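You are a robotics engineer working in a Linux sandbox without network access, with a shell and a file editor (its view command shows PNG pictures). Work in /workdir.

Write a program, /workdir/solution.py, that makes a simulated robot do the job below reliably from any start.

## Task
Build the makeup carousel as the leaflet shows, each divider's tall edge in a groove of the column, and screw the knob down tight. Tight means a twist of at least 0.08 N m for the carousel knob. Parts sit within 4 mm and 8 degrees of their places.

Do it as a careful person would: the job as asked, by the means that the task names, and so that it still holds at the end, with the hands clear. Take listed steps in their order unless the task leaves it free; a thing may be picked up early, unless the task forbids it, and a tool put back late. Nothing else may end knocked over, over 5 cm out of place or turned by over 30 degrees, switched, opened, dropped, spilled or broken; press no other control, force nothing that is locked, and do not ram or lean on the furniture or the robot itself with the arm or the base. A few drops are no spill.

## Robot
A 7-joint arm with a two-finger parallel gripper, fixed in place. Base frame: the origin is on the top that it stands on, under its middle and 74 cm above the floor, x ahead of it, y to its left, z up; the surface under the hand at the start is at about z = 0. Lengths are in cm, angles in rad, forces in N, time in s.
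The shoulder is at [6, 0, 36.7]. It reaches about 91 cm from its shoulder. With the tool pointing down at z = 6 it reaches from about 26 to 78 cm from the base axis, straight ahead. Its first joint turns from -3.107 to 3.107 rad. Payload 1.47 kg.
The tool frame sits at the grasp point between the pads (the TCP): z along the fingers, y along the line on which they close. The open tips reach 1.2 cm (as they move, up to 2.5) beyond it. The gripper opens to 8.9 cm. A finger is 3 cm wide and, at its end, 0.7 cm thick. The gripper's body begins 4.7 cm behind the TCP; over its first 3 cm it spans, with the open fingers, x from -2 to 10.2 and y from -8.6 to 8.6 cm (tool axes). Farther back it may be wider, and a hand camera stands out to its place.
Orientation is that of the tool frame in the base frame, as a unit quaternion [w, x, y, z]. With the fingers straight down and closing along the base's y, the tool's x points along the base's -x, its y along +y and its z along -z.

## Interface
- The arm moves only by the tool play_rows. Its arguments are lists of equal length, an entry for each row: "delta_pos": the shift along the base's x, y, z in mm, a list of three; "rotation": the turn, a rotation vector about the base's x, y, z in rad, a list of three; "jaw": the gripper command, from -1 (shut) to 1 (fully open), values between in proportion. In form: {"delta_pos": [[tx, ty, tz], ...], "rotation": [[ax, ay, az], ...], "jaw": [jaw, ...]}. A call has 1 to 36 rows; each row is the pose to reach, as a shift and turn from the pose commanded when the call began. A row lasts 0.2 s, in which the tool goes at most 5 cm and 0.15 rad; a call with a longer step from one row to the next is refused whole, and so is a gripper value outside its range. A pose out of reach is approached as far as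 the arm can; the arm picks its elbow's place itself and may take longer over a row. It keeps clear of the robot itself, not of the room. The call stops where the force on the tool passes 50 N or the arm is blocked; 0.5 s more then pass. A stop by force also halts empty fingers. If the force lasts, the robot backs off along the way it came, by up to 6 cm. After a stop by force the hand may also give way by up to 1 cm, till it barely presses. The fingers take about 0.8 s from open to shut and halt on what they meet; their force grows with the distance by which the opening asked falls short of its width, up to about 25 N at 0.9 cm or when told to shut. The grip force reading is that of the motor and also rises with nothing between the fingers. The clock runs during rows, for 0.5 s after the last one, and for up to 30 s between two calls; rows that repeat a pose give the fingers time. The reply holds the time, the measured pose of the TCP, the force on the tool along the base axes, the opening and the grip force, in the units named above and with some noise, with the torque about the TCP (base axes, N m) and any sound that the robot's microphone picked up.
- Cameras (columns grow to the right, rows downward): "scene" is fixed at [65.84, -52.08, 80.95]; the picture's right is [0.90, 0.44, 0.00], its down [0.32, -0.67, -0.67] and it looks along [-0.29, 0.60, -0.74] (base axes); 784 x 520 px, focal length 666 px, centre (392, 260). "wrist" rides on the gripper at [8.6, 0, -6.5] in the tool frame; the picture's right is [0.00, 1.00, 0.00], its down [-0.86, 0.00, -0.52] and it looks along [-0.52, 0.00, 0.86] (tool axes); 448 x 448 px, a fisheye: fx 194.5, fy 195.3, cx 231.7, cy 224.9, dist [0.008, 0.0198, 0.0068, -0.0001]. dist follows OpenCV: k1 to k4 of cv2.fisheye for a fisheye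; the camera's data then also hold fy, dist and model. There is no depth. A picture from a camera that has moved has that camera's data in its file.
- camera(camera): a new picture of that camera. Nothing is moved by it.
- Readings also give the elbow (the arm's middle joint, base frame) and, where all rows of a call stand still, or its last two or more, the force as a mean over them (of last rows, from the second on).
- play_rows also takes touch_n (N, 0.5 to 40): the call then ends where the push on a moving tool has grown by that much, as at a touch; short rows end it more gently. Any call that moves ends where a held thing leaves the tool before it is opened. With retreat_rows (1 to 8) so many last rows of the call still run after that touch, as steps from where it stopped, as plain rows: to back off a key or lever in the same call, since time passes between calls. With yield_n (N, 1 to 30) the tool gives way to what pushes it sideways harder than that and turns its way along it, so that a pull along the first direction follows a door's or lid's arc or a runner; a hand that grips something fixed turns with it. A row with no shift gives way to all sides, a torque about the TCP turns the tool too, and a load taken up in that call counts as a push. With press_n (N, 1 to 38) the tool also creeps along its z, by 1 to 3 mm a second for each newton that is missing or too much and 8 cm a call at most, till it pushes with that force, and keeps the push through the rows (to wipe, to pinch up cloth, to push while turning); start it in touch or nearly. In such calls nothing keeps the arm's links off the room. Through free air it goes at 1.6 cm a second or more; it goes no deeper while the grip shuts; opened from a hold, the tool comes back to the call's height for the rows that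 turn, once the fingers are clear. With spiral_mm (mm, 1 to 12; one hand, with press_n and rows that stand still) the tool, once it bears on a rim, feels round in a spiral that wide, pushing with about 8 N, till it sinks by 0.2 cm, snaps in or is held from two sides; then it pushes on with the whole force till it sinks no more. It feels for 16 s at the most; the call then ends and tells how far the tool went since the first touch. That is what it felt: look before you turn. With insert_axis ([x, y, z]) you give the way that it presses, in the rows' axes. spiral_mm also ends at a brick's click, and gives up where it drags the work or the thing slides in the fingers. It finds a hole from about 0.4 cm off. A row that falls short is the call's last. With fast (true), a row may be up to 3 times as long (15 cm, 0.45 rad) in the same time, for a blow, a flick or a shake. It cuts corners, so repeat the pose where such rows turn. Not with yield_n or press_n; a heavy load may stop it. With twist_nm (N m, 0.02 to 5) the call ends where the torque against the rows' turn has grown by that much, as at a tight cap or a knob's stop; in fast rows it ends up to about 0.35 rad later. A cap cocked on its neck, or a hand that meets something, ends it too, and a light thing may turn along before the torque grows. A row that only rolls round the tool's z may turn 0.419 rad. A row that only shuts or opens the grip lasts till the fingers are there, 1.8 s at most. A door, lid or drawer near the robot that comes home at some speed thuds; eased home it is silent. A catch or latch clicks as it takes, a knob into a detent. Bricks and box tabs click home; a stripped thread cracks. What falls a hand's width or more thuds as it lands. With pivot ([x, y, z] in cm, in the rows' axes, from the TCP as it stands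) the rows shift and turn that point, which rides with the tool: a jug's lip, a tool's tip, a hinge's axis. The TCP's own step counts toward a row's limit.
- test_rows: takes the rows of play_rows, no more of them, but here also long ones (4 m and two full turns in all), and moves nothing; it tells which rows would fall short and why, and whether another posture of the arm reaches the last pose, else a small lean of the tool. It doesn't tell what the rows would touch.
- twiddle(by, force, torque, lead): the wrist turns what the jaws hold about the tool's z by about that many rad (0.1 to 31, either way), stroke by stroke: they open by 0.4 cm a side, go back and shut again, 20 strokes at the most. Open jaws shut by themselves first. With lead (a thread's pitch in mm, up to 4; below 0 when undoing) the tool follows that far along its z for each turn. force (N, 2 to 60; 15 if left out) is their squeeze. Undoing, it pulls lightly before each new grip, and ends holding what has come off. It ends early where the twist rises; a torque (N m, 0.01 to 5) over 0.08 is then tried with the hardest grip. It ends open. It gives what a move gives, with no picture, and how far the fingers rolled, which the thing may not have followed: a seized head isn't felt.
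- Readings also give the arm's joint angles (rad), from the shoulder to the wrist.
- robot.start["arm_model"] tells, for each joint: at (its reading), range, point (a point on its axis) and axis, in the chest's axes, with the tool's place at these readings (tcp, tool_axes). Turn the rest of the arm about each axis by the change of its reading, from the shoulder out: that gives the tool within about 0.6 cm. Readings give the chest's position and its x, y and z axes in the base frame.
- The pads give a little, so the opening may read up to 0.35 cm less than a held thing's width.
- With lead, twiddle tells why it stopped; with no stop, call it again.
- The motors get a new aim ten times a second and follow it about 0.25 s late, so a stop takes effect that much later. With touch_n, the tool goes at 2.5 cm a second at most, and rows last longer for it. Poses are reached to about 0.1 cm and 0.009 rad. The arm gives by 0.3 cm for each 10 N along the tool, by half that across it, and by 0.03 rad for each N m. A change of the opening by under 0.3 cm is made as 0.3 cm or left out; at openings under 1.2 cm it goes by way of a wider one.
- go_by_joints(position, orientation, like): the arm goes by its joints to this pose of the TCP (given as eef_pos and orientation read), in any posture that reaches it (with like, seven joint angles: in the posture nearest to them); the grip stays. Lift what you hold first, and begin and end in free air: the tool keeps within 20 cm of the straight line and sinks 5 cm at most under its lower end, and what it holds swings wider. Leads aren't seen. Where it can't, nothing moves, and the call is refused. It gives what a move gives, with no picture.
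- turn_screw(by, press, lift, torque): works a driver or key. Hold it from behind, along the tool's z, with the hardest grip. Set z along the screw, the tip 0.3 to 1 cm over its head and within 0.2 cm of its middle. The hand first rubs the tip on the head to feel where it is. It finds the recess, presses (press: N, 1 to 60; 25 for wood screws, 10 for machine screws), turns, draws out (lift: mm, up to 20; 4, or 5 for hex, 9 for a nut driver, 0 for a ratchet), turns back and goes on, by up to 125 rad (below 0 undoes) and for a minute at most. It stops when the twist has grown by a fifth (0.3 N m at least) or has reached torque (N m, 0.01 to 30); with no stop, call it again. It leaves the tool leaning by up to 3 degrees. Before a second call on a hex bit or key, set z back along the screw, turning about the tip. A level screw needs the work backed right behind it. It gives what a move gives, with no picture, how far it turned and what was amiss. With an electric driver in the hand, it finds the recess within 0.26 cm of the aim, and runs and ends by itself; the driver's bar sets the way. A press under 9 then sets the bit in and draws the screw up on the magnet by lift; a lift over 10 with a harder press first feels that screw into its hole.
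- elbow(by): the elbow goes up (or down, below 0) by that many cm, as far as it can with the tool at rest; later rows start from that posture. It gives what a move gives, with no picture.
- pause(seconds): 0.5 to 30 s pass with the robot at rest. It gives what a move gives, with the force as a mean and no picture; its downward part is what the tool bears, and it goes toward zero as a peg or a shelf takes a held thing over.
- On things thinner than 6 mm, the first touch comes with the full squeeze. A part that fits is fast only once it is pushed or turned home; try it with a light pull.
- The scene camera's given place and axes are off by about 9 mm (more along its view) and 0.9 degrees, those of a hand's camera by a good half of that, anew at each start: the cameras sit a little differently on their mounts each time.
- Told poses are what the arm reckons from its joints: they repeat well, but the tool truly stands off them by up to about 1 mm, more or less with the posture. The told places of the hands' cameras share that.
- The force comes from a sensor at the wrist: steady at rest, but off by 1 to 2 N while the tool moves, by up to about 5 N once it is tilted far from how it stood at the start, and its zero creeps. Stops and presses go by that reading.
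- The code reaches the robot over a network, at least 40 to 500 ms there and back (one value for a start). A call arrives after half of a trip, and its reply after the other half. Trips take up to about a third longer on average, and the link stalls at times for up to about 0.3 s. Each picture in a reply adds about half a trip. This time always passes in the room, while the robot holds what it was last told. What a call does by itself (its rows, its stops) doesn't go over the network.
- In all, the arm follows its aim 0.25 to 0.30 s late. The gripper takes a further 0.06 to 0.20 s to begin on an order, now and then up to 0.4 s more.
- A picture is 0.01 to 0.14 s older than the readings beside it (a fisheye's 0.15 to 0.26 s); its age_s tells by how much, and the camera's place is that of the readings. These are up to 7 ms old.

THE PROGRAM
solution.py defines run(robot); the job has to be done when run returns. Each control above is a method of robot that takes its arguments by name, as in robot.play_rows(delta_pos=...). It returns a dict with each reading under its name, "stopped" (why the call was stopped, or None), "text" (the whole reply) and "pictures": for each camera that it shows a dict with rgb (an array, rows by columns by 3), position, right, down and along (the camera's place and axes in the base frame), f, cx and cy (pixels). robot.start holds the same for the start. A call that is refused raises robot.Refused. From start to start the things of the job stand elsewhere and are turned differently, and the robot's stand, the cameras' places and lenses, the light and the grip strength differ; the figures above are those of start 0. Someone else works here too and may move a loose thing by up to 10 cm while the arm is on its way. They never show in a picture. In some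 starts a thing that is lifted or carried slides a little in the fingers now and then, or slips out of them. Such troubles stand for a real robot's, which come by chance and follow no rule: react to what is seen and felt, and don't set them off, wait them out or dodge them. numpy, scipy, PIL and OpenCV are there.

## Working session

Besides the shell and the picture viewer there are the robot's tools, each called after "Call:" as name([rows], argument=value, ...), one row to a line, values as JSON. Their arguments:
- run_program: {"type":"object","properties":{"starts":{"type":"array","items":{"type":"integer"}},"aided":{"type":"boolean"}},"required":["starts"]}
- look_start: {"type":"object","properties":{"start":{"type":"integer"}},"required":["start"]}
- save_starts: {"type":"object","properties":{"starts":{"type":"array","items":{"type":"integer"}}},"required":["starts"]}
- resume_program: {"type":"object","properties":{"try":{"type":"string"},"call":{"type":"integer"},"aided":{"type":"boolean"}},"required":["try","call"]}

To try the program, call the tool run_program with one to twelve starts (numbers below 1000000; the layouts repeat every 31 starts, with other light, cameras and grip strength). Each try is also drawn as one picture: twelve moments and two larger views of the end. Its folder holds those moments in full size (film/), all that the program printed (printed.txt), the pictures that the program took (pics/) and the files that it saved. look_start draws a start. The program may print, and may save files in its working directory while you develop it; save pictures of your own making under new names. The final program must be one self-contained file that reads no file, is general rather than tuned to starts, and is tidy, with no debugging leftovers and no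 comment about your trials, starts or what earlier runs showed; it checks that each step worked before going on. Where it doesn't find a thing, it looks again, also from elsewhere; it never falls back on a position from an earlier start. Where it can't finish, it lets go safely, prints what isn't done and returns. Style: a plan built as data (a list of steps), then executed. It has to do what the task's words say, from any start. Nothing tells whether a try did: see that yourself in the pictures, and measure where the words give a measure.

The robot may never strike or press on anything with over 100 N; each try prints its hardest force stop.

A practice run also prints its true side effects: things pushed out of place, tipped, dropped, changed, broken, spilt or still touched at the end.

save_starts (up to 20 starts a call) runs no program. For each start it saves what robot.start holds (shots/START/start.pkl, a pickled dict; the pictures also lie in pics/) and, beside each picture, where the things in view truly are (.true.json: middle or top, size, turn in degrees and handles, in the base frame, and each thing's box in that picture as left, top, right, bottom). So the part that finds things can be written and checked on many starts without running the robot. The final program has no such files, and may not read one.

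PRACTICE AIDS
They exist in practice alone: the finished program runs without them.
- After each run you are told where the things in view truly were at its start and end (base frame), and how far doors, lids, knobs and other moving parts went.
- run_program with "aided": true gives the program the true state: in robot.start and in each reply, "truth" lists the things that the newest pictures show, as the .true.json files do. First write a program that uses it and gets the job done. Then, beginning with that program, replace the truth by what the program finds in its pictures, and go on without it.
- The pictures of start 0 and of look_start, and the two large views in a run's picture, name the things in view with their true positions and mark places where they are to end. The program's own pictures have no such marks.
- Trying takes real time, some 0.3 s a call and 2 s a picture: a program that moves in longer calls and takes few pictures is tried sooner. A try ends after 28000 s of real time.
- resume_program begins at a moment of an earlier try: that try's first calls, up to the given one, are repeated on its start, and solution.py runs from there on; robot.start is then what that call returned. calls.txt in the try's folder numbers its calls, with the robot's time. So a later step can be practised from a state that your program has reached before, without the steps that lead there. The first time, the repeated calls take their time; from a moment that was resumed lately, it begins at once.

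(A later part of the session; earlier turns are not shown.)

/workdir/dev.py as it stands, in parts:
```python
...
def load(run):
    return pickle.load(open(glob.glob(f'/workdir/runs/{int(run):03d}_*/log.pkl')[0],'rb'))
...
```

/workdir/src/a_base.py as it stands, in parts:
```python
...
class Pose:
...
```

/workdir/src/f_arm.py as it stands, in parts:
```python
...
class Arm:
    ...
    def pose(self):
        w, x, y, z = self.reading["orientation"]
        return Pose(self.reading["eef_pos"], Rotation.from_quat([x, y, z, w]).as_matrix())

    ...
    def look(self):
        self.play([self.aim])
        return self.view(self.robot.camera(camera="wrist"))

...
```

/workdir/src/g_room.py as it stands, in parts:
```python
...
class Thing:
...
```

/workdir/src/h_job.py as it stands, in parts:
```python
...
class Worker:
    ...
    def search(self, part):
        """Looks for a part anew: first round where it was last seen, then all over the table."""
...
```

```bash
cd /workdir; cat src/i_build.py devlog.py build.py lib.py data.py
```

```text
# ---------------------------------------------------------------- building

SEATS = {LARGE_DISH: 1.8, COLUMN: 2.2, DIVIDER: 2.2, SMALL_DISH: 12.2, KNOB: 13.8}    # heights of undersides
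KNOB_TIGHT = 13.05
HOLE_TOP = {LARGE_DISH: 0.4, SMALL_DISH: 0.8}
GROOVE_ENTRY, GROOVE_BOTTOM = 1.25, 0.85    # distances of a divider's tall edge from the rod


class Builder(Worker):
    """Puts the parts on the carousel."""

    def built(self, part):
        return [thing for thing in self.room.built if thing.part is part]

    def see_carousel(self, view):
        """Updates the carousel's place from a view from above; tells whether it is there."""
        room = self.room
        disc = [thing for thing in room.carousel() if thing.part.radius > 5][-1]
        pose, share = fit_rim(view, disc.part, fit_outline([view], disc.part, disc.pose))
        note("carousel", disc.part.name, np.round(pose.p - disc.pose.p, 2), round(share, 2), round(likeness([view], disc.part, pose), 2))  #dev
        if share < 0.6 or likeness([view], disc.part, pose) < 0.3:
            return False
        room.foot = Pose(pose.p * [1, 1, 0])
        tip, share = fit_rim(view, ROD_TIP, room.foot, (2, 1.5))  #dev
        note("   tip", np.round(tip.p - room.foot.p, 2), round(share, 2))  #dev
        if self.built(COLUMN) and not self.built(SMALL_DISH):
            column = self.built(COLUMN)[0]
            pose, share = fit_column(view, room.foot @ column.pose)
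            note("   column", np.round(pose.p - room.foot.p, 2), round(np.degrees(wrap(pose.yaw - column.pose.yaw)), 1), round(share, 2))  #dev
            if share < 0.6:
                return False
            room.foot = Pose(pose.p * [1, 1, 0])
            spin = Pose.upright(0, 0, 0, pose.yaw - column.pose.yaw)
            for thing in room.built:
                thing.pose = spin @ thing.pose
        return True

    def see_held(self, view):
        """Updates the held part's place in the hand."""
        self.check_grip()
        part, held = self.held.part, self.held.pose
        if part in HOLE_TOP:
            hole = held([0, 0, HOLE_TOP[part]])
            ray = find_hole(view, view.tool(hole))
            if ray is None:
                raise Trouble(f"the hole of the {part.name} is not to be seen")
            eye, ray = view.tool.inverse()(view.camera.p), ray @ view.tool.R
            self.held.pose = held.shifted(eye + ray * (hole[1] - eye[1]) / ray[1] - hole)
        note("held", part.name, np.round(self.held.pose.p, 2), np.round(self.held.pose.p - held.p, 2))  #dev

    def choose_seat(self, yaws, offset=0.0):
        """Of the given directions of the held part on the carousel, the one that suits the arm best."""
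        def score(yaw):
            seat = Pose.upright(*self.room.foot.p[:2], SEATS[self.held.part], yaw) @ Pose([offset, 0, 0])
            tools = [seat.at_height(z) @ self.held.pose.inverse() for z in (seat.p[2], 8, CLEAR_HEIGHT) if z >= seat.p[2]]
            room = min(self.room.clearance(tool(hand), [FOOT]) for tool in tools)
            twist = abs(twist_of(tools[0]))
            return min(room, 4) - 0.3 * twist - 10 * (twist > MAX_TWIST) - 10 * max(abs(overreach(tool)) for tool in tools)

        hand = hand_points(GRIPS[self.held.part].opening)
        return max(yaws, key=score)

    def bring_to_carousel(self, yaw):
        """Carries the held part, turned that way, to beside the rod, and looks at both."""
        tool = Pose.upright(0, 0, CLEAR_HEIGHT + 0.1, yaw) @ self.held.pose.inverse()
        view = self.look_from(self.sight_pose(self.room.foot.p, tool.R, tool.p[2]))
        self.see_held(view)
        if not self.see_carousel(view):
            raise Trouble("the carousel is no longer where it was")

    def held_height(self):
        return self.arm.pose(self.held.pose.p)[2]

    def thread_on(self, part):
        """Puts a round part over the rod and lowers it onto its seat."""
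        arm, room = self.arm, self.room
        self.take(part)
        toward_base = bearing(room.foot.p) + np.pi
        turns = np.add.outer(GROOVES, [0, -0.3, 0.3]).ravel() if part is COLUMN else np.arange(0, 2 * np.pi, 0.2)
        yaw = self.choose_seat(toward_base + turns)
        self.bring_to_carousel(yaw)
        axes = turn(UP * yaw) @ self.held.pose.R.T
        self.travel(Pose(room.foot.p + UP * CLEAR_HEIGHT - axes @ self.held.pose.p, axes))
        self.see_held(arm.look())
        for radius, angle in [(0, 0)] + [(0.17, a) for a in np.arange(6) * np.pi / 3] + [(0.33, a) for a in np.arange(10) * np.pi / 5]:
            arm.settle(self.held.pose.p, room.foot.p + radius * heading(angle) + UP * (ROD_TIP.height + 0.6), axes)
            arm.feel(-UP * min(1.8, self.held_height() - SEATS[part] + 0.5), 3.5, 0.12)
            self.check_grip()
            note("entry", radius, round(self.held_height(), 2))  #dev
            if self.held_height() < ROD_TIP.height - 0.35:
                break
        else:
            raise Trouble(f"the {part.name} does not go onto the rod")
        if self.held_height() > SEATS[part] + 0.3:
            arm.feel(-UP * (self.held_height() - SEATS[part] + 0.6), 4)
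        note("seat", round(self.held_height(), 2))  #dev
        if abs(self.held_height() - SEATS[part]) > 0.4:
            raise Trouble(f"the {part.name} did not go down to its seat")
        room.built.append(Thing(part, Pose.upright(0, 0, SEATS[part], yaw)))
        self.release()

    def slot_in(self, part):
        """Slides a divider down a free groove of the column, tall edge first."""
        arm, room = self.arm, self.room
        self.take(part)
        column = self.built(COLUMN)[0]
        free = [angle for angle in GROOVES
                if all(abs(wrap(column.pose.yaw + angle - thing.pose.yaw)) > 1 for thing in self.built(DIVIDER))]
        groove = self.choose_seat(column.pose.yaw + np.array(free), GROOVE_BOTTOM) - column.pose.yaw
        self.bring_to_carousel(column.pose.yaw + groove)
        top = SEATS[COLUMN] + COLUMN.height
        for beside in (None, 0, 0.08, -0.08, 0.16, -0.16):
            yaw = column.pose.yaw + groove
            axes = turn(UP * yaw) @ self.held.pose.R.T
            entry = Pose.upright(*room.foot.p[:2], top + 0.7, yaw)([GROOVE_ENTRY, beside or 0, 0])
            if beside is None:
                arm.move(Pose(entry - axes @ self.held.pose.p, axes), 1.5)
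                view = arm.look()
                self.see_held(view)
                if not self.see_carousel(view):
                    raise Trouble("the carousel is no longer where it was")
                continue
            arm.settle(self.held.pose.p, entry, axes)
            arm.feel(-UP * 1.6, 4, 0.12)
            self.check_grip()
            note("entry", beside, round(self.held_height(), 2))  #dev
            if self.held_height() < top - 0.5:
                break
        else:
            raise Trouble("the divider does not go into the groove")
        arm.feel(-UP * (self.held_height() - 5.2), 4)
        note("down", round(self.held_height(), 2))  #dev
        arm.feel(-heading(yaw) * 0.8, 2, 0.04)
        note("pushed", round(flat(arm.pose(self.held.pose.p) - room.foot.p), 2))  #dev
        arm.feel(-UP * (self.held_height() - SEATS[part] + 0.6), 4, 0.2)
        note("seat", round(self.held_height(), 2))  #dev
        if abs(self.held_height() - SEATS[part]) > 0.4:
            raise Trouble("the divider did not go down to its seat")
        room.built.append(Thing(part, Pose.upright(0, 0, SEATS[part], yaw) @ Pose([GROOVE_BOTTOM, 0, 0])))
        self.release()

    def screw_down(self, part):
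        arm, room = self.arm, self.room
        axes = pointing_down(bearing(room.foot.p))
        view = self.look_from(self.sight_pose(room.foot.p, axes, 22))
        self.see_carousel(view)
        tool = Pose(room.foot.p + UP * (SEATS[KNOB] + 3.7), axes)
        self.travel(tool.shifted(4 * UP))
        arm.feel(-4 * UP, 4)
        for _ in range(5):
            arm.reading = arm.robot.twiddle(by=20, force=15, torque=0.15, lead=1.25)
            arm.aim = arm.pose
            note("twiddle", arm.reading["eef_pos"], arm.reading["stopped"])  #dev
            if arm.reading["stopped"]:
                break
        arm.jaw = 0.2
        arm.move(arm.aim.shifted(8 * UP))


PLAN = [
    ("put the large dish over the rod", Builder.thread_on, LARGE_DISH),
    ("put the column over the rod", Builder.thread_on, COLUMN),
    ("put the first divider in a groove", Builder.slot_in, DIVIDER),
    ("put the second divider in a groove", Builder.slot_in, DIVIDER),
    ("put the third divider in a groove", Builder.slot_in, DIVIDER),
    ("put the small dish over the rod", Builder.thread_on, SMALL_DISH),
    ("set the knob on the rod", Builder.thread_on, KNOB),
    ("screw the knob down tight", Builder.screw_down, KNOB),
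]


def run(robot):
    builder = Builder(robot)
    builder.get_bearings()
    for title, action, part in PLAN:
        for attempt in range(3):
            try:
                note("STEP", title)  #dev
                action(builder, part)
                break
            except Trouble as trouble:
                print(f"{title}: {trouble}")
                note("TROUBLE", trouble)  #dev
                if builder.held:
                    builder.arm.look()
                    return
                builder.arm.open_to(GRIPS[part].opening)
                builder.arm.move(builder.arm.aim.shifted(3 * UP))
        else:
            return
"""dev-time wrapper: logs every call and the program's notes"""
import pickle, cv2, numpy as np, traceback
LOG=[]; TXT=[]; STATE={'t':0,'n':0,'pic':0}
def note(*a):
    TXT.append(f"[{STATE['n']} t{STATE['t']:.0f} p{STATE['pic']}] "+' '.join(str(x) for x in a).replace('np.float64',''))
def pack(r):
    r=dict(r)
    if r.get('pictures'): r['pictures']={c:{**k,'rgb':cv2.imencode('.png',k['rgb'])[1]} for c,k in r['pictures'].items()}
    return r
class Proxy:
    def __init__(s,robot): s._r=robot; s.start=robot.start; s.Refused=robot.Refused; s.last=robot.start; LOG.append(('start',{},pack(robot.start)))
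    def __getattr__(s,name):
        def f(**k):
            try: r=getattr(s._r,name)(**k)
            except Exception as e: note('REFUSED',name,e); raise
            STATE['n']+=1
            q=pack(r)
            if name=='camera':
                q['last']={a:b for a,b in s.last.items() if a not in('pictures','truth')}; STATE['pic']+=1
            elif 'time_s' in r:
                s.last=r; STATE['t']=r['time_s']
                odd=[l for l in r['text'].split('\n') if l.split(':')[0] not in ('time_s','eef_pos','orientation','wrist_force','moment','width','grasp_force','joint angles','elbow','chest position','chest axes',"joints allow a turn about the tool's z of",'mean force') and 'changed by as much as' not in l]
                if odd: note('   <<',name,' | '.join(odd)[:260])
            LOG.append((name,k,q)); return r
        return f
def wrap_run(run):
    def logged(robot):
        try: run(Proxy(robot))
        except Exception: note('CRASH',traceback.format_exc()); print('CRASH')
        finally:
            pickle.dump(LOG,open('log.pkl','wb')); open('notes.txt','w').write('\n'.join(TXT)+'\n')
    return logged
import glob,sys,re
src='\n'.join(open(f).read().rstrip('\n')+'\n' for f in sorted(glob.glob('/workdir/src/*.py')))
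if 'final' in sys.argv:
    src='\n'.join(l for l in src.split('\n') if not l.endswith('#dev'))
else:
    src+='\n\nimport sys; sys.path.insert(0,"/workdir")\nfrom devlog import note, wrap_run\nimport devlog\n'
    if len(sys.argv)>1: src+=open(sys.argv[1]).read()
    src+='\nrun=wrap_run(run)\n'
open('/workdir/solution.py','w').write(src); compile(src,'solution.py','exec'); print(src.count('\n'),'lines')
from data import *; from mont import mont
import glob as _g
for _f in sorted(_g.glob('/workdir/src/*.py')): exec(compile(open(_f).read(),_f,'exec'))
from dev import q2R
def toolof(r): return Pose(r['eef_pos'],q2R(r['orientation']))
def views(L,tags,mount=np.zeros(6)):
    return [View(r['pictures']['wrist'],toolof(r['last']),r['last']['width'],mount) for t,r in L if t in tags]
def tpose(t,part):
    y=np.radians(t['yaw']); P=Pose.upright(*t['centre'][:2],t['foot_top_z'][0],y)
    if part is DIVIDER: P=P@Pose([-4.1,0,0])
    return P
def draw(v,items,scale=2,img=None):
    im=cv2.resize((v.rgb if img is None else np.dstack([img*255]*3)).astype(np.uint8)[...,::-1],None,fx=scale,fy=scale,interpolation=cv2.INTER_CUBIC)
    for P in items:
        for u in v.pixels(P): cv2.circle(im,tuple(np.round(((u+.5)*scale-.5)*16).astype(int).tolist()),12,(0,255,0),-1,cv2.LINE_AA,4)
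    return im
import pickle,glob,numpy as np
def survey(s):
    f=[g for r in ('014','015','016') for g in glob.glob(f'/workdir/runs/{r}_start{s}/log.pkl')][0]
    return pickle.load(open(f,'rb'))
def true(L):
    T={}
    for t,r in L:
        for x in r.get('truth',[]):
            T[(x['name'].replace('carousel ','').split()[0],tuple(x['centre']))]=x
    o={}
    for (n,c),x in T.items(): o.setdefault(n,[]).append(x)
    return o
```

```bash
cd /workdir; cat > t.py <<'E'
import pickle,numpy as np
L=pickle.load(open('runs/017_start1/log.pkl','rb'))
for i,(n,k,r) in enumerate(L):
    if i>=72 and n!='camera':
        print(i,n,len(k.get('jaw',[])),r['eef_pos'],r['width'],r['grasp_force'],r['wrist_force'],r['stopped'])
print(L[74][2]['text']); print(np.round(L[74][1]['delta_pos'],0)[:12]); print(L[74][2].keys())
E
python t.py; ls runs/017_start1; cat runs/017_start1/printed.txt
```

```text
72 play_rows 1 [42.49, 20.8, 9.47] 3.96 27.9 [-0.3, 0.1, 0.2] None
73 play_rows 6 [42.43, 20.84, 11.7] 3.96 28.4 [0.1, -0.2, -1.1] None
74 play_rows 28 [42.45, 20.81, 24.73] 0.0 21.4 [-0.2, -0.1, -0.6] stopped in row 7: the held thing left the tool; the commanded pose is now the measured one
75 play_rows 1 [42.45, 20.81, 24.74] 0.0 21.2 [0.1, 0.0, -0.2] None
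time_s: 161.3
eef_pos: [42.45, 20.81, 24.73]
orientation: [0.0, 0.966, 0.257, 0.0]
wrist_force: [-0.2, -0.1, -0.6]
moment: [0.01, -0.01, 0.0]
width: 0.0
grasp_force: 21.4
joint angles: [0.127, -0.063, 0.387, 2.351, 0.033, 0.848, -0.026]
elbow: [8.79, 2.41, 66.19]
joints allow a turn about the tool's z of: [2.967, -2.967]
chest position: [0.0, 0.01, 36.7]
chest axes: [[1.0, 0.0, 0.0], [0.0, 1.0, 0.0], [0.0, 0.0, 1.0]]
heard: thud
stopped in row 7: the held thing left the tool; the commanded pose is now the measured one
[[  0.   0.   5.]
 [  0.   0.  20.]
 [  0.   0.  43.]
 [  0.   0.  69.]
 [  0.   0.  95.]
 [  0.   0. 118.]
 [  0.   0. 132.]
 [  0.   0. 138.]
 [  0.   0. 138.]
 [ -0.  -2. 138.]
 [ -0.  -8. 138.]
 [ -1. -18. 138.]]
dict_keys(['stopped', 'text', 'time_s', 'eef_pos', 'orientation', 'wrist_force', 'moment', 'width', 'grasp_force', 'joint angles', 'elbow', "joints allow a turn about the tool's z of", 'chest position', 'chest axes', 'heard', 'stopped in row 7', 'truth', 'pictures'])
calls.txt
film
film.png
log.pkl
notes.txt
pics
printed.txt
solution.py
put the column over the rod: the arm was stopped on its way (stopped in row 7: the held thing left the tool; the commanded pose is now the measured one)
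```

```bash
cd /workdir; python - <<'E'
s=open('src/i_build.py').read()
s=s.replace('''                if builder.held:
                    builder.arm.look()
                    return
''','''                if builder.held and builder.arm.width > 0.15:
                    builder.arm.look()
                    return
                if builder.held:
                    builder.room.loose.append(Thing(part, Pose(builder.arm.pose(builder.held.pose.p) * [1, 1, 0])))
                    builder.held = None
                    builder.arm.look()
                    builder.search(part)
                    continue
''')
open('src/i_build.py','w').write(s)
E
python build.py
```

```text
1130 lines
```

Call:
run_program(starts=[1,2,3,4,5,7], aided=true)

```text
start 1: the program ran to its end; ended at 219 s after 98 calls; force stops 0; side effects: none; picture: runs/018_start1/film.png
truly, at the start (base frame, cm): carousel foot middle [48.1, -9.7, 7.1], turned -140.0 degrees; large carousel dish middle [28.8, 4.8, 1.4], turned 134.0 degrees; grooved column middle [42.5, 20.8, 5.0], turned 29.0 degrees; carousel divider middle [34.0, -26.5, 5.4], turned -98.0 degrees; carousel divider middle [39.0, -27.2, 5.4], turned -98.0 degrees; carousel divider middle [43.9, -27.9, 5.4], turned -98.0 degrees; small carousel dish middle [63.3, -32.2, 1.2], turned -73.0 degrees; carousel knob middle [27.0, -17.4, 1.7], turned -5.0 degrees; slotted block middle [39.0, -27.2, 1.1], turned -8.0 degrees
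truly, at the end (base frame, cm): carousel foot middle [48.1, -9.7, 7.1], turned -140.0 degrees; large carousel dish middle [48.1, -9.7, 3.2], turned 173.0 degrees; grooved column middle [42.4, 19.3, 5.0], turned 28.0 degrees; carousel divider middle [34.0, -26.5, 5.4], turned -98.0 degrees; carousel divider middle [39.0, -27.2, 5.4], turned -98.0 degrees; carousel divider middle [43.9, -27.9, 5.4], turned -98.0 degrees; small carousel dish middle [63.3, -32.2, 1.2], turned -73.0 degrees; carousel knob middle [27.0, -17.4, 1.7], turned -5.0 degrees; leaflet middle [70.7, 5.8, 13.3], turned -43.0 degrees
put the large dish over the rod: the arm was stopped on its way (stopped in row 5: the held thing left the tool; the commanded pose is now the measured one)
put the column over the rod: the arm was stopped on its way (stopped in row 14: the held thing left the tool; the commanded pose is now the measured one)

start 2: the program ran to its end; ended at 132 s after 62 calls; force stops 0; side effects: mc lower is still touched; picture: runs/018_start2/film.png
truly, at the start (base frame, cm): carousel foot middle [42.7, 12.7, 7.1], turned 121.0 degrees; large carousel dish middle [23.7, 23.2, 1.4], turned 137.0 degrees; grooved column middle [32.5, 36.6, 5.0], turned 35.0 degrees; carousel divider middle [36.3, -7.1, 5.4], turned -156.0 degrees; carousel divider middle [38.3, -11.7, 5.4], turned -156.0 degrees; carousel divider middle [40.3, -16.3, 5.4], turned -156.0 degrees; small carousel dish middle [57.4, -1.4, 1.2], turned 42.0 degrees; carousel knob middle [25.4, 5.0, 1.7], turned -131.0 degrees; leaflet middle [59.4, 32.7, 13.3], turned -45.0 degrees
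truly, at the end (base frame, cm): carousel foot middle [42.7, 12.7, 7.1], turned 121.0 degrees; large carousel dish middle [42.7, 12.7, 3.2], turned 127.0 degrees; grooved column middle [32.5, 36.6, 5.0], turned 35.0 degrees; carousel divider middle [36.3, -7.1, 5.4], turned -156.0 degrees; carousel divider middle [38.3, -11.7, 5.4], turned -156.0 degrees; carousel divider middle [40.3, -16.3, 5.4], turned -156.0 degrees; small carousel dish middle [57.4, -1.4, 1.2], turned 42.0 degrees; carousel knob middle [25.4, 5.0, 1.7], turned -131.0 degrees; slotted block middle [38.3, -11.7, 1.1], turned -66.0 degrees; leaflet middle [59.4, 32.7, 13.3], turned -45.0 degrees
put the large dish over the rod: the large dish did not go down to its seat

start 3: the program ran to its end; ended at 94 s after 49 calls; force stops 0; side effects: none; picture: runs/018_start3/film.png
truly, at the start (base frame, cm): carousel foot middle [50.7, -14.4, 7.1], turned -134.0 degrees; large carousel dish middle [23.0, -9.3, 1.4], turned 128.0 degrees; grooved column middle [37.6, -25.1, 5.0], turned -86.0 degrees; carousel divider middle [37.7, -36.6, 5.4], turned -138.0 degrees; carousel divider middle [41.0, -40.4, 5.4], turned -138.0 degrees; carousel divider middle [44.4, -44.1, 5.4], turned -138.0 degrees; small carousel dish middle [71.9, -28.5, 1.2], turned -163.0 degrees; carousel knob middle [54.9, -1.8, 1.7], turned 12.0 degrees; slotted block middle [41.0, -40.4, 1.1], turned -48.0 degrees
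truly, at the end (base frame, cm): carousel foot middle [50.7, -14.4, 7.1], turned -134.0 degrees; large carousel dish middle [23.0, -9.3, 1.4], turned 128.0 degrees; grooved column middle [37.6, -25.1, 5.0], turned -86.0 degrees; carousel divider middle [37.7, -36.6, 5.4], turned -138.0 degrees; carousel divider middle [41.0, -40.4, 5.4], turned -138.0 degrees; carousel divider middle [44.4, -44.1, 5.4], turned -138.0 degrees; small carousel dish middle [71.9, -28.5, 1.2], turned -163.0 degrees; carousel knob middle [54.9, -1.8, 1.7], turned 12.0 degrees; slotted block middle [41.0, -40.4, 1.1], turned -48.0 degrees; leaflet middle [65.7, 6.3, 13.3], turned -45.0 degrees
put the large dish over the rod: the arm was stopped on its way (None)
put the large dish over the rod: the arm was stopped on its way (None)
put the large dish over the rod: the arm was stopped on its way (None)

start 4: the program ran to its end; ended at 140 s after 61 calls; force stops 0; side effects: mc lower is still touched; picture: runs/018_start4/film.png
truly, at the start (base frame, cm): carousel foot middle [51.8, -2.5, 7.1], turned 53.0 degrees; large carousel dish middle [29.1, 12.3, 1.4], turned 144.0 degrees; grooved column middle [45.9, 25.8, 5.0], turned 80.0 degrees; carousel divider middle [54.5, -22.6, 5.4], turned -132.0 degrees; carousel divider middle [58.3, -25.9, 5.4], turned -132.0 degrees; carousel divider middle [62.0, -29.2, 5.4], turned -132.0 degrees; small carousel dish middle [65.6, -13.7, 1.2], turned 140.0 degrees; carousel knob middle [36.4, -4.7, 1.7], turned -96.0 degrees; slotted block middle [58.3, -25.9, 1.1], turned -42.0 degrees; leaflet middle [69.8, 12.5, 13.3], turned -43.0 degrees
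truly, at the end (base frame, cm): carousel foot middle [51.8, -2.5, 7.1], turned 53.0 degrees; large carousel dish middle [51.9, -2.5, 14.4], turned 89.0 degrees; grooved column middle [45.9, 25.8, 5.0], turned 80.0 degrees; carousel divider middle [54.5, -22.6, 5.4], turned -132.0 degrees; carousel divider middle [58.3, -25.9, 5.4], turned -132.0 degrees; carousel divider middle [62.0, -29.2, 5.4], turned -132.0 degrees; small carousel dish middle [65.6, -13.7, 1.2], turned 140.0 degrees; carousel knob middle [36.4, -4.7, 1.7], turned -96.0 degrees; slotted block middle [58.3, -25.9, 1.1], turned -42.0 degrees; leaflet middle [69.8, 12.5, 13.3], turned -43.0 degrees
put the large dish over the rod: the large dish did not go down to its seat

start 5: the program ran to its end; ended at 227 s after 110 calls; force stops 0; side effects: mc divider0 is still touched; picture: runs/018_start5/film.png
truly, at the start (base frame, cm): carousel foot middle [33.7, -32.6, 7.1], turned -128.0 degrees; large carousel dish middle [27.9, -6.0, 1.4], turned 126.0 degrees; grooved column middle [50.4, -3.6, 5.0], turned 68.0 degrees; carousel divider middle [16.5, -39.8, 5.4], turned 164.0 degrees; carousel divider middle [15.2, -44.6, 5.4], turned 164.0 degrees; carousel divider middle [13.8, -49.4, 5.4], turned 164.0 degrees; small carousel dish middle [42.6, -57.1, 1.2], turned 10.0 degrees; carousel knob middle [46.5, -18.0, 1.7], turned 84.0 degrees; leaflet middle [64.1, -35.0, 13.3], turned -89.0 degrees
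truly, at the end (base frame, cm): carousel foot middle [33.7, -32.6, 7.1], turned -128.0 degrees; large carousel dish middle [33.8, -32.6, 3.2], turned 127.0 degrees; grooved column middle [33.8, -32.6, 7.2], turned 22.0 degrees; carousel divider middle [31.8, -28.0, 7.0], turned 113.0 degrees; carousel divider middle [15.2, -44.6, 5.4], turned 164.0 degrees; carousel divider middle [13.8, -49.4, 5.4], turned 164.0 degrees; small carousel dish middle [42.6, -57.1, 1.2], turned 10.0 degrees; carousel knob middle [46.5, -18.0, 1.7], turned 84.0 degrees; slotted block middle [15.2, -44.6, 1.1], turned -106.0 degrees; leaflet middle [64.1, -35.0, 13.3], turned -89.0 degrees
put the first divider in a groove: the divider did not go down to its seat

start 7: the program ran to its end; ended at 119 s after 59 calls; force stops 0; side effects: mc lower is still touched; picture: runs/018_start7/film.png
truly, at the start (base frame, cm): carousel foot middle [31.3, -19.5, 7.1], turned -158.0 degrees; large carousel dish middle [38.5, 10.4, 1.4], turned 129.0 degrees; grooved column middle [33.9, 29.3, 5.0], turned -139.0 degrees; carousel divider middle [48.1, -5.3, 5.4], turned -149.0 degrees; carousel divider middle [50.7, -9.6, 5.4], turned -149.0 degrees; carousel divider middle [53.3, -13.9, 5.4], turned -149.0 degrees; small carousel dish middle [75.6, -8.8, 1.2], turned 150.0 degrees; carousel knob middle [57.2, -27.6, 1.7], turned -72.0 degrees; slotted block middle [50.7, -9.6, 1.1], turned -59.0 degrees
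truly, at the end (base frame, cm): carousel foot middle [31.3, -19.5, 7.1], turned -158.0 degrees; large carousel dish middle [31.3, -19.6, 14.1], turned 107.0 degrees; grooved column middle [33.9, 29.3, 5.0], turned -139.0 degrees; carousel divider middle [48.1, -5.3, 5.4], turned -149.0 degrees; carousel divider middle [50.7, -9.6, 5.4], turned -149.0 degrees; carousel divider middle [53.3, -13.9, 5.4], turned -149.0 degrees; small carousel dish middle [75.6, -8.8, 1.2], turned 150.0 degrees; carousel knob middle [57.2, -27.6, 1.7], turned -72.0 degrees; slotted block middle [50.7, -9.6, 1.1], turned -59.0 degrees
put the large dish over the rod: the large dish did not go down to its seat
```

```bash
cd /workdir; for s in 1 2 3 4 5 7; do echo == $s; cut -c1-200 runs/018_start$s/notes.txt | grep -v "stock\|rough"; done
```

```text
== 1
[27 t56 p8] fine [ 0.575  0.512  0.591 -0.006  0.001  0.005] 0.8951310861423221 [48.15 -9.8   0.  ] [48.14 -9.78  0.  ]
[36 t79 p11] STEP put the large dish over the rod
[36 t79 p11] grasp large dish ((2.979619812680557), ((-0.0011191607849426743), 1, 0))
[41 t94 p12] examine large dish [0.02 0.16 0.  ] 0.97
[41 t94 p12]    exact [28.84  4.78  0.  ] [-0.02  0.02  0.  ] 0.99
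[44 t100 p13] hover [ 0.01 -0.18  0.  ] 0.94
[46 t105 p13] gripped 0.49 [ 0.06 -0.01  0.03]
[47 t107 p13] draw out 0.0 0.0
[48 t109 p13]    << play_rows stopped in row 5: the held thing left the tool; the commanded pose is now the measured one
[48 t109 p13] TROUBLE the arm was stopped on its way (stopped in row 5: the held thing left the tool; the commanded pose is now the measured one)
[60 t137 p17] STEP put the large dish over the rod
[60 t137 p17] grasp large dish ((2.9988032347665223), ((-0.22334728148863273), 1, 0))
[64 t147 p18] examine large dish [-0.02  0.09  0.  ] 0.96
[64 t147 p18]    exact [28.97  4.21  0.  ] [0.   0.02 0.  ] 1.0
[67 t154 p19] hover [-0.04 -0.17  0.  ] 0.96
[69 t158 p19] gripped 0.49 [0.02 0.   0.  ]
[70 t160 p19] draw out 1.5 0.0
[74 t169 p20] held large dish [-0.02 -9.35  3.48] [-0.02  0.    0.38]
[74 t169 p20] carousel foot [0.02 0.02 0.  ] 0.96 0.97
[74 t169 p20]    tip [0.01 0.04 0.  ] 0.79
[77 t173 p21] held large dish [-0.04 -9.35  3.48] [-0.02  0.    0.  ]
[82 t182 p21] entry 0 13.08
[83 t189 p21] seat 1.41
[85 t192 p21] STEP put the column over the rod
[85 t192 p21] grasp column ((3.0), ((0.5160875044527484), 1, 0))
[89 t202 p22] examine column [-0.03  0.08  0.  ] 0.88
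[89 t202 p22]    exact [42.49 20.81  0.  ] [-0.03 -0.01  0.  ] 0.99
[92 t206 p23] hover [0.06 0.01 0.  ] 0.84
[94 t212 p23] gripped 3.96 [ 0.02  0.03 -0.03]
[95 t214 p23] draw out 0.0 0.0
[96 t217 p23]    << play_rows heard: thud | stopped in row 14: the held thing left the tool; the commanded pose is now the measured one
[96 t217 p23] TROUBLE the arm was stopped on its way (stopped in row 14: the held thing left the tool; the commanded pose is now the measured one)
== 2
[27 t56 p8] fine [ 0.042  0.404 -0.284 -0.012  0.002  0.001] 0.8893129770992366 [42.67 12.62  0.  ] [42.67 12.68  0.  ]
[36 t77 p11] STEP put the large dish over the rod
[36 t77 p11] grasp large dish ((2.9926512850880282), ((0.51851911612148), 1, 0))
[41 t92 p12] examine large dish [-0.01  0.02  0.  ] 0.95
[41 t92 p12]    exact [23.68 23.12  0.  ] [ 0.04 -0.    0.  ] 0.99
[44 t98 p13] hover [ 0.06 -0.1   0.  ] 0.86
[46 t103 p13] gripped 0.49 [ 0.01 -0.05  0.03]
[47 t105 p13] draw out 1.5 0.0
[51 t111 p14] held large dish [ 0.09 -9.36  4.  ] [0.04 0.   0.89]
[51 t111 p14] carousel foot [0.   0.03 0.  ] 0.98 0.97
[51 t111 p14]    tip [0.02 0.04 0.  ] 0.82
[54 t115 p15] held large dish [ 0.12 -9.36  3.97] [ 0.03  0.   -0.02]
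[59 t124 p15] entry 0 13.08
[60 t130 p15] seat 1.33
[60 t130 p15] TROUBLE the large dish did not go down to its seat
== 3
[27 t50 p8] fine [ 0.224 -0.101  0.521  0.002 -0.012 -0.002] 0.8835877862595419 [ 50.73 -14.3    0.  ] [ 50.74 -14.29   0.  ]
[36 t72 p11] STEP put the large dish over the rod
[36 t72 p11] grasp large dish ((2.9387802282219995), ((-0.7202861801455), -1, 0))
[39 t84 p11]    << play_rows out of reach, approached as far as the arm can: row 4 (row 4: the arm would meet the robot's body; short by 1.4 cm and 0.0 rad)
[39 t84 p11] TROUBLE the arm was stopped on its way (None)
[41 t86 p11] STEP put the large dish over the rod
[41 t86 p11] grasp large dish ((2.9387802282219995), ((-0.7202861801455), -1, 0))
[43 t88 p11]    << play_rows out of reach, approached as far as the arm can: row 5 (row 5: the arm would meet the robot's body; short by 1.7 cm and 0.0 rad)
[43 t88 p11] TROUBLE the arm was stopped on its way (None)
[45 t90 p11] STEP put the large dish over the rod
[45 t90 p11] grasp large dish ((2.9387802282219995), ((-0.7202861801455), -1, 0))
[47 t92 p11]    << play_rows out of reach, approached as far as the arm can: row 5 (row 5: the arm would meet the robot's body; short by 1.7 cm and 0.0 rad)
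[47 t92 p11] TROUBLE the arm was stopped on its way (None)
== 4
[27 t60 p8] fine [ 0.35  -0.257  1.649  0.004  0.01  -0.006] 0.8349146110056926 [51.81 -2.53  0.  ] [51.79 -2.51  0.  ]
[36 t84 p11] STEP put the large dish over the rod
[36 t84 p11] grasp large dish ((2.9963534018892637), ((0.08694862582489543), 1, 0))
[41 t100 p12] examine large dish [-0.01 -0.01  0.  ] 0.97
[41 t100 p12]    exact [29.25 12.3   0.  ] [0.04 0.02 0.  ] 1.0
[44 t107 p13] hover [-0.   -0.29  0.  ] 0.81
[46 t112 p13] gripped 0.47 [ 0.02 -0.01  0.08]
[47 t115 p13] draw out 0.0 0.0
[50 t122 p14] held large dish [ 0.03 -9.34  3.57] [0.01 0.   0.35]
[50 t122 p14] carousel foot [0.02 0.01 0.  ] 0.92 0.98
[50 t122 p14]    tip [-0.03 -0.03  0.  ] 0.91
[53 t127 p15] held large dish [-0.03 -9.34  3.58] [-0.06  0.    0.01]
[58 t136 p15] entry 0 13.65
[59 t138 p15] seat 12.66
[59 t138 p15] TROUBLE the large dish did not go down to its seat
== 5
[27 t56 p8] fine [-0.053  0.219 -0.345  0.001  0.001 -0.002] 0.9118198874296435 [ 33.78 -32.64   0.  ] [ 33.75 -32.61   0.  ]
[36 t78 p11] STEP put the large dish over the rod
[36 t78 p11] grasp large dish ((2.978780756155652), ((-0.46408737886806933), 1, 0))
[41 t93 p12] examine large dish [ 0.02 -0.05  0.  ] 0.93
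[41 t93 p12]    exact [28.04 -6.04  0.  ] [-0.   -0.04  0.  ] 0.99
[44 t99 p13] hover [-0.07 -0.13  0.  ] 0.82
[46 t103 p13] gripped 0.48 [-0.02  0.    0.05]
[47 t105 p13] draw out 0.0 0.0
[50 t111 p14] held large dish [ 0.06 -9.36  3.47] [0.11 0.   0.35]
[50 t111 p14] carousel foot [ 0.01 -0.01  0.  ] 0.97 0.94
[50 t111 p14]    tip [-0.02  0.03  0.  ] 0.85
[53 t115 p15] held large dish [ 0.04 -9.36  3.48] [-0.02  0.    0.01]
[59 t124 p15] entry 0 13.06
[60 t131 p15] seat 1.52
[62 t134 p15] STEP put the column over the rod
[62 t134 p15] grasp column ((3.0), ((-0.08216307971122103), 1, 0))
[66 t142 p16] examine column [-0.04 -0.01  0.  ] 0.89
[66 t142 p16]    exact [50.38 -3.66  0.  ] [-0.02  0.01  0.  ] 0.99
[69 t146 p17] hover [-0.05  0.04  0.  ] 0.86
[71 t150 p17] gripped 3.96 [ 0.08 -0.01 -0.05]
[72 t152 p17] draw out 0.0 0.0
[75 t160 p18] held column [-0.1  -0.06  9.45] [0. 0. 0.]
[75 t160 p18] carousel large dish [ 0.02 -0.01  0.  ] 1.0 0.96
[75 t160 p18]    tip [-0.03  0.05  0.  ] 0.97
[78 t164 p19] held column [-0.1  -0.06  9.45] [0. 0. 0.]
[84 t173 p19] entry 0 13.08
[85 t179 p19] seat 2.19
[87 t182 p19] STEP put the first divider in a groove
[87 t182 p19] grasp divider ((1.6173342725159083), ((-0.26976271307069855), 1, 0))
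[91 t191 p20] examine divider [-0.09 -0.01  0.  ] 0.93
[94 t195 p21] hover [ 0.01 -0.    0.  ] 0.82
[96 t200 p21] gripped 0.41 [ 0.08  0.   -0.01]
[97 t201 p21] draw out 0.0 0.0
[100 t210 p22] held divider [ 3.53 -0.03  9.09] [0. 0. 0.]
[100 t210 p22] carousel large dish [-0.04 -0.01  0.  ] 1.0 0.88
[100 t210 p22]    tip [-0.03  0.06  0.  ] 0.97
[100 t210 p22]    column [-0.03 -0.    2.2 ] 1.4 0.87
[103 t213 p23] held divider [ 3.53 -0.03  9.09] [0. 0. 0.]
[103 t213 p23] carousel large dish [ 0.07 -0.02  0.  ] 1.0 0.87
[103 t213 p23]    tip [ 0.04 -0.06  0.  ] 0.88
[103 t213 p23]    column [-0.02 -0.02  2.2 ] -1.2 1.0
[105 t217 p23] entry 0 11.29
[106 t221 p23] down 5.17
[107 t223 p23] pushed 1.16
[108 t226 p23] seat 3.28
[108 t226 p23] TROUBLE the divider did not go down to its seat
== 7
[27 t55 p8] fine [ 0.155 -0.382 -0.652 -0.012  0.014 -0.007] 0.9060665362035225 [ 31.34 -19.47   0.  ] [ 31.32 -19.5    0.  ]
[36 t74 p11] STEP put the large dish over the rod
[36 t74 p11] grasp large dish ((2.9875709571067026), ((0.715368507106264), -1, 0))
[40 t84 p12] examine large dish [ 0.1  -0.14  0.  ] 0.94
[40 t84 p12]    exact [38.53 10.44  0.  ] [0.03 0.01 0.  ] 1.0
[43 t89 p13] hover [0.02 0.1  0.  ] 0.95
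[45 t93 p13] gripped 0.48 [-0.05  0.02  0.06]
[46 t95 p13] draw out 0.0 0.0
[50 t106 p14] held large dish [0.15 9.35 3.44] [0.09 0.   0.27]
[50 t106 p14] carousel foot [ 0.01 -0.07  0.  ] 0.96 0.98
[50 t106 p14]    tip [-0.03  0.    0.  ] 1.0
[53 t111 p15] held large dish [0.16 9.35 3.49] [0.02 0.   0.04]
[56 t117 p15] entry 0 13.15
[57 t118 p15] seat 12.58
[57 t118 p15] TROUBLE the large dish did not go down to its seat
```

```bash
cd /workdir; cat > show.py <<'E'
import pickle,numpy as np,sys
L=pickle.load(open(f'runs/{sys.argv[1]}/log.pkl','rb'))
a,b=int(sys.argv[2]),int(sys.argv[3])
for i,(n,k,r) in enumerate(L):
    if a<=i<=b:
        if n=='camera':
            if len(sys.argv)>4: print(i,'camera',[(t['name'][-8:],t['centre'],t.get('foot_top_z')) for t in r.get('truth',[]) if sys.argv[4] in t['name']])
        else: print(i,n[:4],len(k.get('jaw',[])),{x:y for x,y in k.items() if x not in('delta_pos','rotation','jaw')} or '',r['eef_pos'],r['width'],'F',r['wrist_force'],'M',r['moment'],(r['stopped'] or '')[:150],r.get('heard',''))
E
python show.py 018_start4 50 61 large; python show.py 018_start7 50 61 large;  python show.py 018_start2 44 62 large; python show.py 018_start5 100 110 divider; python show.py 018_start1 94 99 column; python - <<'E'
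import pickle
L=pickle.load(open('/workdir/runs/018_start4/log.pkl','rb'))
print([r for n,k,r in L if n=='camera'][-1]['truth'][:2])
E
```

```text
50 camera [('sel dish', [54.0, 10.0, 17.5], [16.0, 18.9])]
51 play 12  [44.72, -8.55, 19.48] 0.47 F [0.0, 0.3, -1.8] M [-0.16, 0.14, -0.01]  
52 play 1  [44.71, -8.53, 19.52] 0.47 F [0.1, 0.1, -1.7] M [-0.14, 0.15, 0.0]  
53 camera [('sel dish', [51.9, -2.4, 17.7], [16.2, 19.2])]
54 play 2  [44.68, -8.55, 18.57] 0.47 F [-0.1, 0.0, -1.8] M [-0.11, 0.12, 0.0]  
55 play 2  [44.81, -8.65, 18.6] 0.47 F [0.0, 0.1, -1.6] M [-0.12, 0.15, 0.0]  
56 play 2  [44.8, -8.65, 18.52] 0.47 F [0.0, -0.1, -1.8] M [-0.11, 0.14, 0.0]  
57 play 2  [44.74, -8.66, 18.59] 0.47 F [0.1, 0.0, -1.8] M [-0.12, 0.16, 0.0]  
58 play 16 {'touch_n': 3.5} [44.73, -8.7, 17.17] 0.47 F [-0.8, -0.1, -1.5] M [-0.08, 0.14, 0.05] stopped in row 15: the force on the tool changed by as much as was asked; the commanded pose now lies on the row's line, as far along as the tool got 
59 play 32 {'touch_n': 4} [44.68, -8.68, 16.14] 0.47 F [-1.3, 0.5, -1.2] M [-0.06, 0.17, 0.12] stopped in row 5: the force on the tool changed by as much as was asked; the commanded pose now lies on the row's line, as far along as the tool got 
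60 play 1  [44.69, -8.69, 16.12] 0.47 F [-2.8, -0.2, -0.3] M [0.01, 0.14, 0.18]  
61 camera [('sel dish', [51.9, -2.5, 14.4], [12.9, 15.9])]
50 camera [('sel dish', [25.4, -31.2, 17.4], [15.9, 18.9])]
51 play 17  [28.24, -10.71, 19.41] 0.48 F [0.1, 0.0, -2.0] M [0.17, 0.06, 0.03]  
52 play 1  [28.23, -10.72, 19.41] 0.48 F [0.1, 0.2, -1.9] M [0.14, 0.05, 0.02]  
53 camera [('sel dish', [31.2, -19.6, 17.5], [16.0, 19.1])]
54 play 2  [28.24, -10.71, 18.43] 0.48 F [0.0, 0.0, -1.9] M [0.16, 0.04, 0.01]  
55 play 2  [28.29, -10.71, 18.39] 0.48 F [0.2, -0.1, -1.9] M [0.17, 0.06, 0.02]  
56 play 16 {'touch_n': 3.5} [28.29, -10.73, 16.61] 0.48 F [0.5, 1.6, -1.5] M [0.18, 0.03, 0.12]  
57 play 30 {'touch_n': 4} [28.31, -10.66, 16.0] 0.48 F [0.1, 0.3, -1.8] M [0.11, 0.05, 0.02] stopped in row 4: the force on the tool changed by as much as was asked; the commanded pose now lies on the row's line, as far along as the tool got 
58 play 1  [28.33, -10.71, 16.05] 0.48 F [0.5, 2.1, -1.6] M [0.17, 0.05, 0.11]  
59 camera [('sel dish', [31.3, -19.6, 14.1], [12.6, 15.7])]
44 camera [('sel dish', [23.7, 23.2, 1.4], [0.0, 2.8])]
45 play 11 {'touch_n': 4} [28.31, 14.94, 3.11] 2.4 F [0.0, 0.1, 0.0] M [0.0, -0.01, -0.01]  
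46 play 1  [28.32, 14.95, 3.13] 0.49 F [0.3, -0.3, 0.8] M [-0.03, 0.08, -0.02]  
47 play 6  [28.36, 15.02, 5.43] 0.49 F [0.3, 0.1, -1.8] M [-0.17, -0.04, -0.01]  
48 play 2  [29.87, 15.01, 5.4] 0.49 F [0.1, 0.0, -1.7] M [-0.15, -0.08, -0.01]  
49 play 15  [34.59, 9.93, 19.19] 0.43 F [-0.1, -0.2, -1.7] M [-0.14, -0.05, 0.0]  
50 play 1  [34.57, 9.95, 19.18] 0.43 F [0.0, 0.0, -1.7] M [-0.15, -0.05, -0.01]  
51 camera [('sel dish', [31.9, 18.9, 16.9], [15.1, 18.6])]
52 play 12  [45.48, 3.69, 19.95] 0.43 F [-0.2, 0.1, -1.6] M [-0.18, -0.08, 0.0]  
53 play 1  [45.46, 3.71, 19.95] 0.43 F [0.0, 0.1, -1.7] M [-0.18, -0.05, 0.0]  
54 camera [('sel dish', [42.8, 12.7, 17.6], [15.9, 19.4])]
55 play 2  [45.37, 3.7, 18.88] 0.43 F [0.1, 0.0, -1.7] M [-0.17, -0.04, -0.01]  
56 play 2  [45.39, 3.74, 18.89] 0.43 F [-0.1, 0.1, -1.6] M [-0.17, -0.06, 0.0]  
57 play 2  [45.49, 3.71, 18.88] 0.43 F [0.1, 0.1, -1.5] M [-0.18, -0.03, 0.0]  
58 play 2  [45.44, 3.75, 18.9] 0.43 F [0.0, 0.0, -1.5] M [-0.16, -0.05, 0.0]  
59 play 16 {'touch_n': 3.5} [45.4, 3.72, 17.11] 0.43 F [0.1, 0.1, -1.4] M [-0.18, -0.04, 0.0]  
60 play 30 {'touch_n': 4} [45.46, 3.73, 5.3] 0.43 F [0.6, -0.3, 0.9] M [0.04, -0.05, -0.02]  
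61 play 1  [45.46, 3.73, 5.3] 0.43 F [0.1, -0.2, 0.4] M [0.03, -0.06, 0.0]  
62 camera [('sel dish', [42.7, 12.7, 3.2], [1.7, 4.7])]
100 camera [(' divider', [30.2, -24.3, 19.7], [14.8, 24.6]), (' divider', [15.2, -44.6, 5.4], [0.6, 10.2]), (' divider', [13.8, -49.4, 5.4], [0.6, 10.2])]
101 play 6  [31.8, -28.37, 21.93] 0.41 F [-0.3, -0.2, 0.0] M [0.04, -0.05, 0.0]  
102 play 1  [31.79, -28.35, 21.95] 0.41 F [-0.5, -0.2, 0.5] M [0.03, -0.08, 0.0]  
103 camera [(' divider', [31.6, -27.9, 16.6], [11.7, 21.5]), (' divider', [15.2, -44.6, 5.4], [0.6, 10.2]), (' divider', [13.8, -49.4, 5.4], [0.6, 10.2])]
104 play 1  [31.9, -28.35, 21.96] 0.41 F [-0.2, -0.2, 0.0] M [0.01, -0.02, -0.01]  
105 play 14 {'touch_n': 4} [31.97, -28.38, 20.38] 0.41 F [-0.1, -0.2, 0.3] M [0.04, -0.01, 0.01]  
106 play 16 {'touch_n': 4} [31.94, -28.35, 14.26] 0.41 F [-0.2, 0.0, 0.2] M [0.02, -0.06, 0.02]  
107 play 20 {'touch_n': 2} [31.98, -28.43, 14.26] 0.41 F [-0.9, 1.3, 0.5] M [0.04, -0.04, 0.01] stopped in row 7: the force on the tool changed by as much as was asked; the commanded pose now lies on the row's line, as far along as the tool got 
108 play 18 {'touch_n': 4} [32.01, -28.41, 12.37] 0.41 F [-0.1, 0.4, 2.2] M [0.05, 0.0, 0.01] stopped in row 12: the force on the tool changed by as much as was asked; the commanded pose now lies on the row's line, as far along as the tool got 
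109 play 1  [32.01, -28.42, 12.38] 0.41 F [0.0, 0.2, 1.8] M [0.07, 0.01, 0.01]  
110 camera [(' divider', [31.8, -28.0, 7.0], [2.1, 11.9]), (' divider', [15.2, -44.6, 5.4], [0.6, 10.2]), (' divider', [13.8, -49.4, 5.4], [0.6, 10.2])]
94 play 1  [42.51, 20.84, 9.47] 3.96 F [-0.5, 0.2, 0.0] M [-0.03, 0.0, 0.01]  
95 play 6  [42.54, 20.79, 11.68] 3.96 F [0.2, 0.2, -1.4] M [-0.03, 0.04, -0.01]  
96 play 28  [42.28, 16.58, 25.45] 1.28 F [0.2, -0.6, -0.4] M [0.09, 0.04, 0.0] stopped in row 14: the held thing left the tool; the commanded pose is now the measured one thud
97 play 1  [42.28, 16.59, 25.44] 0.0 F [0.1, 0.1, -0.4] M [-0.01, 0.01, 0.01]  
98 camera [('d column', [42.4, 19.3, 5.0], [0.0, 10.0])]
[{'name': 'carousel foot', 'centre': [51.8, -2.5, 7.1], 'size': [15.2, 15.2, 14.3], 'yaw': 53.0, 'tilt': 0, 'foot_top_z': [0.0, 14.3]}, {'name': 'large carousel dish', 'centre': [51.9, -2.5, 14.4], 'size': [19.3, 19.3, 2.8], 'yaw': 89.0, 'tilt': 0, 'foot_top_z': [12.9, 15.9]}]
```

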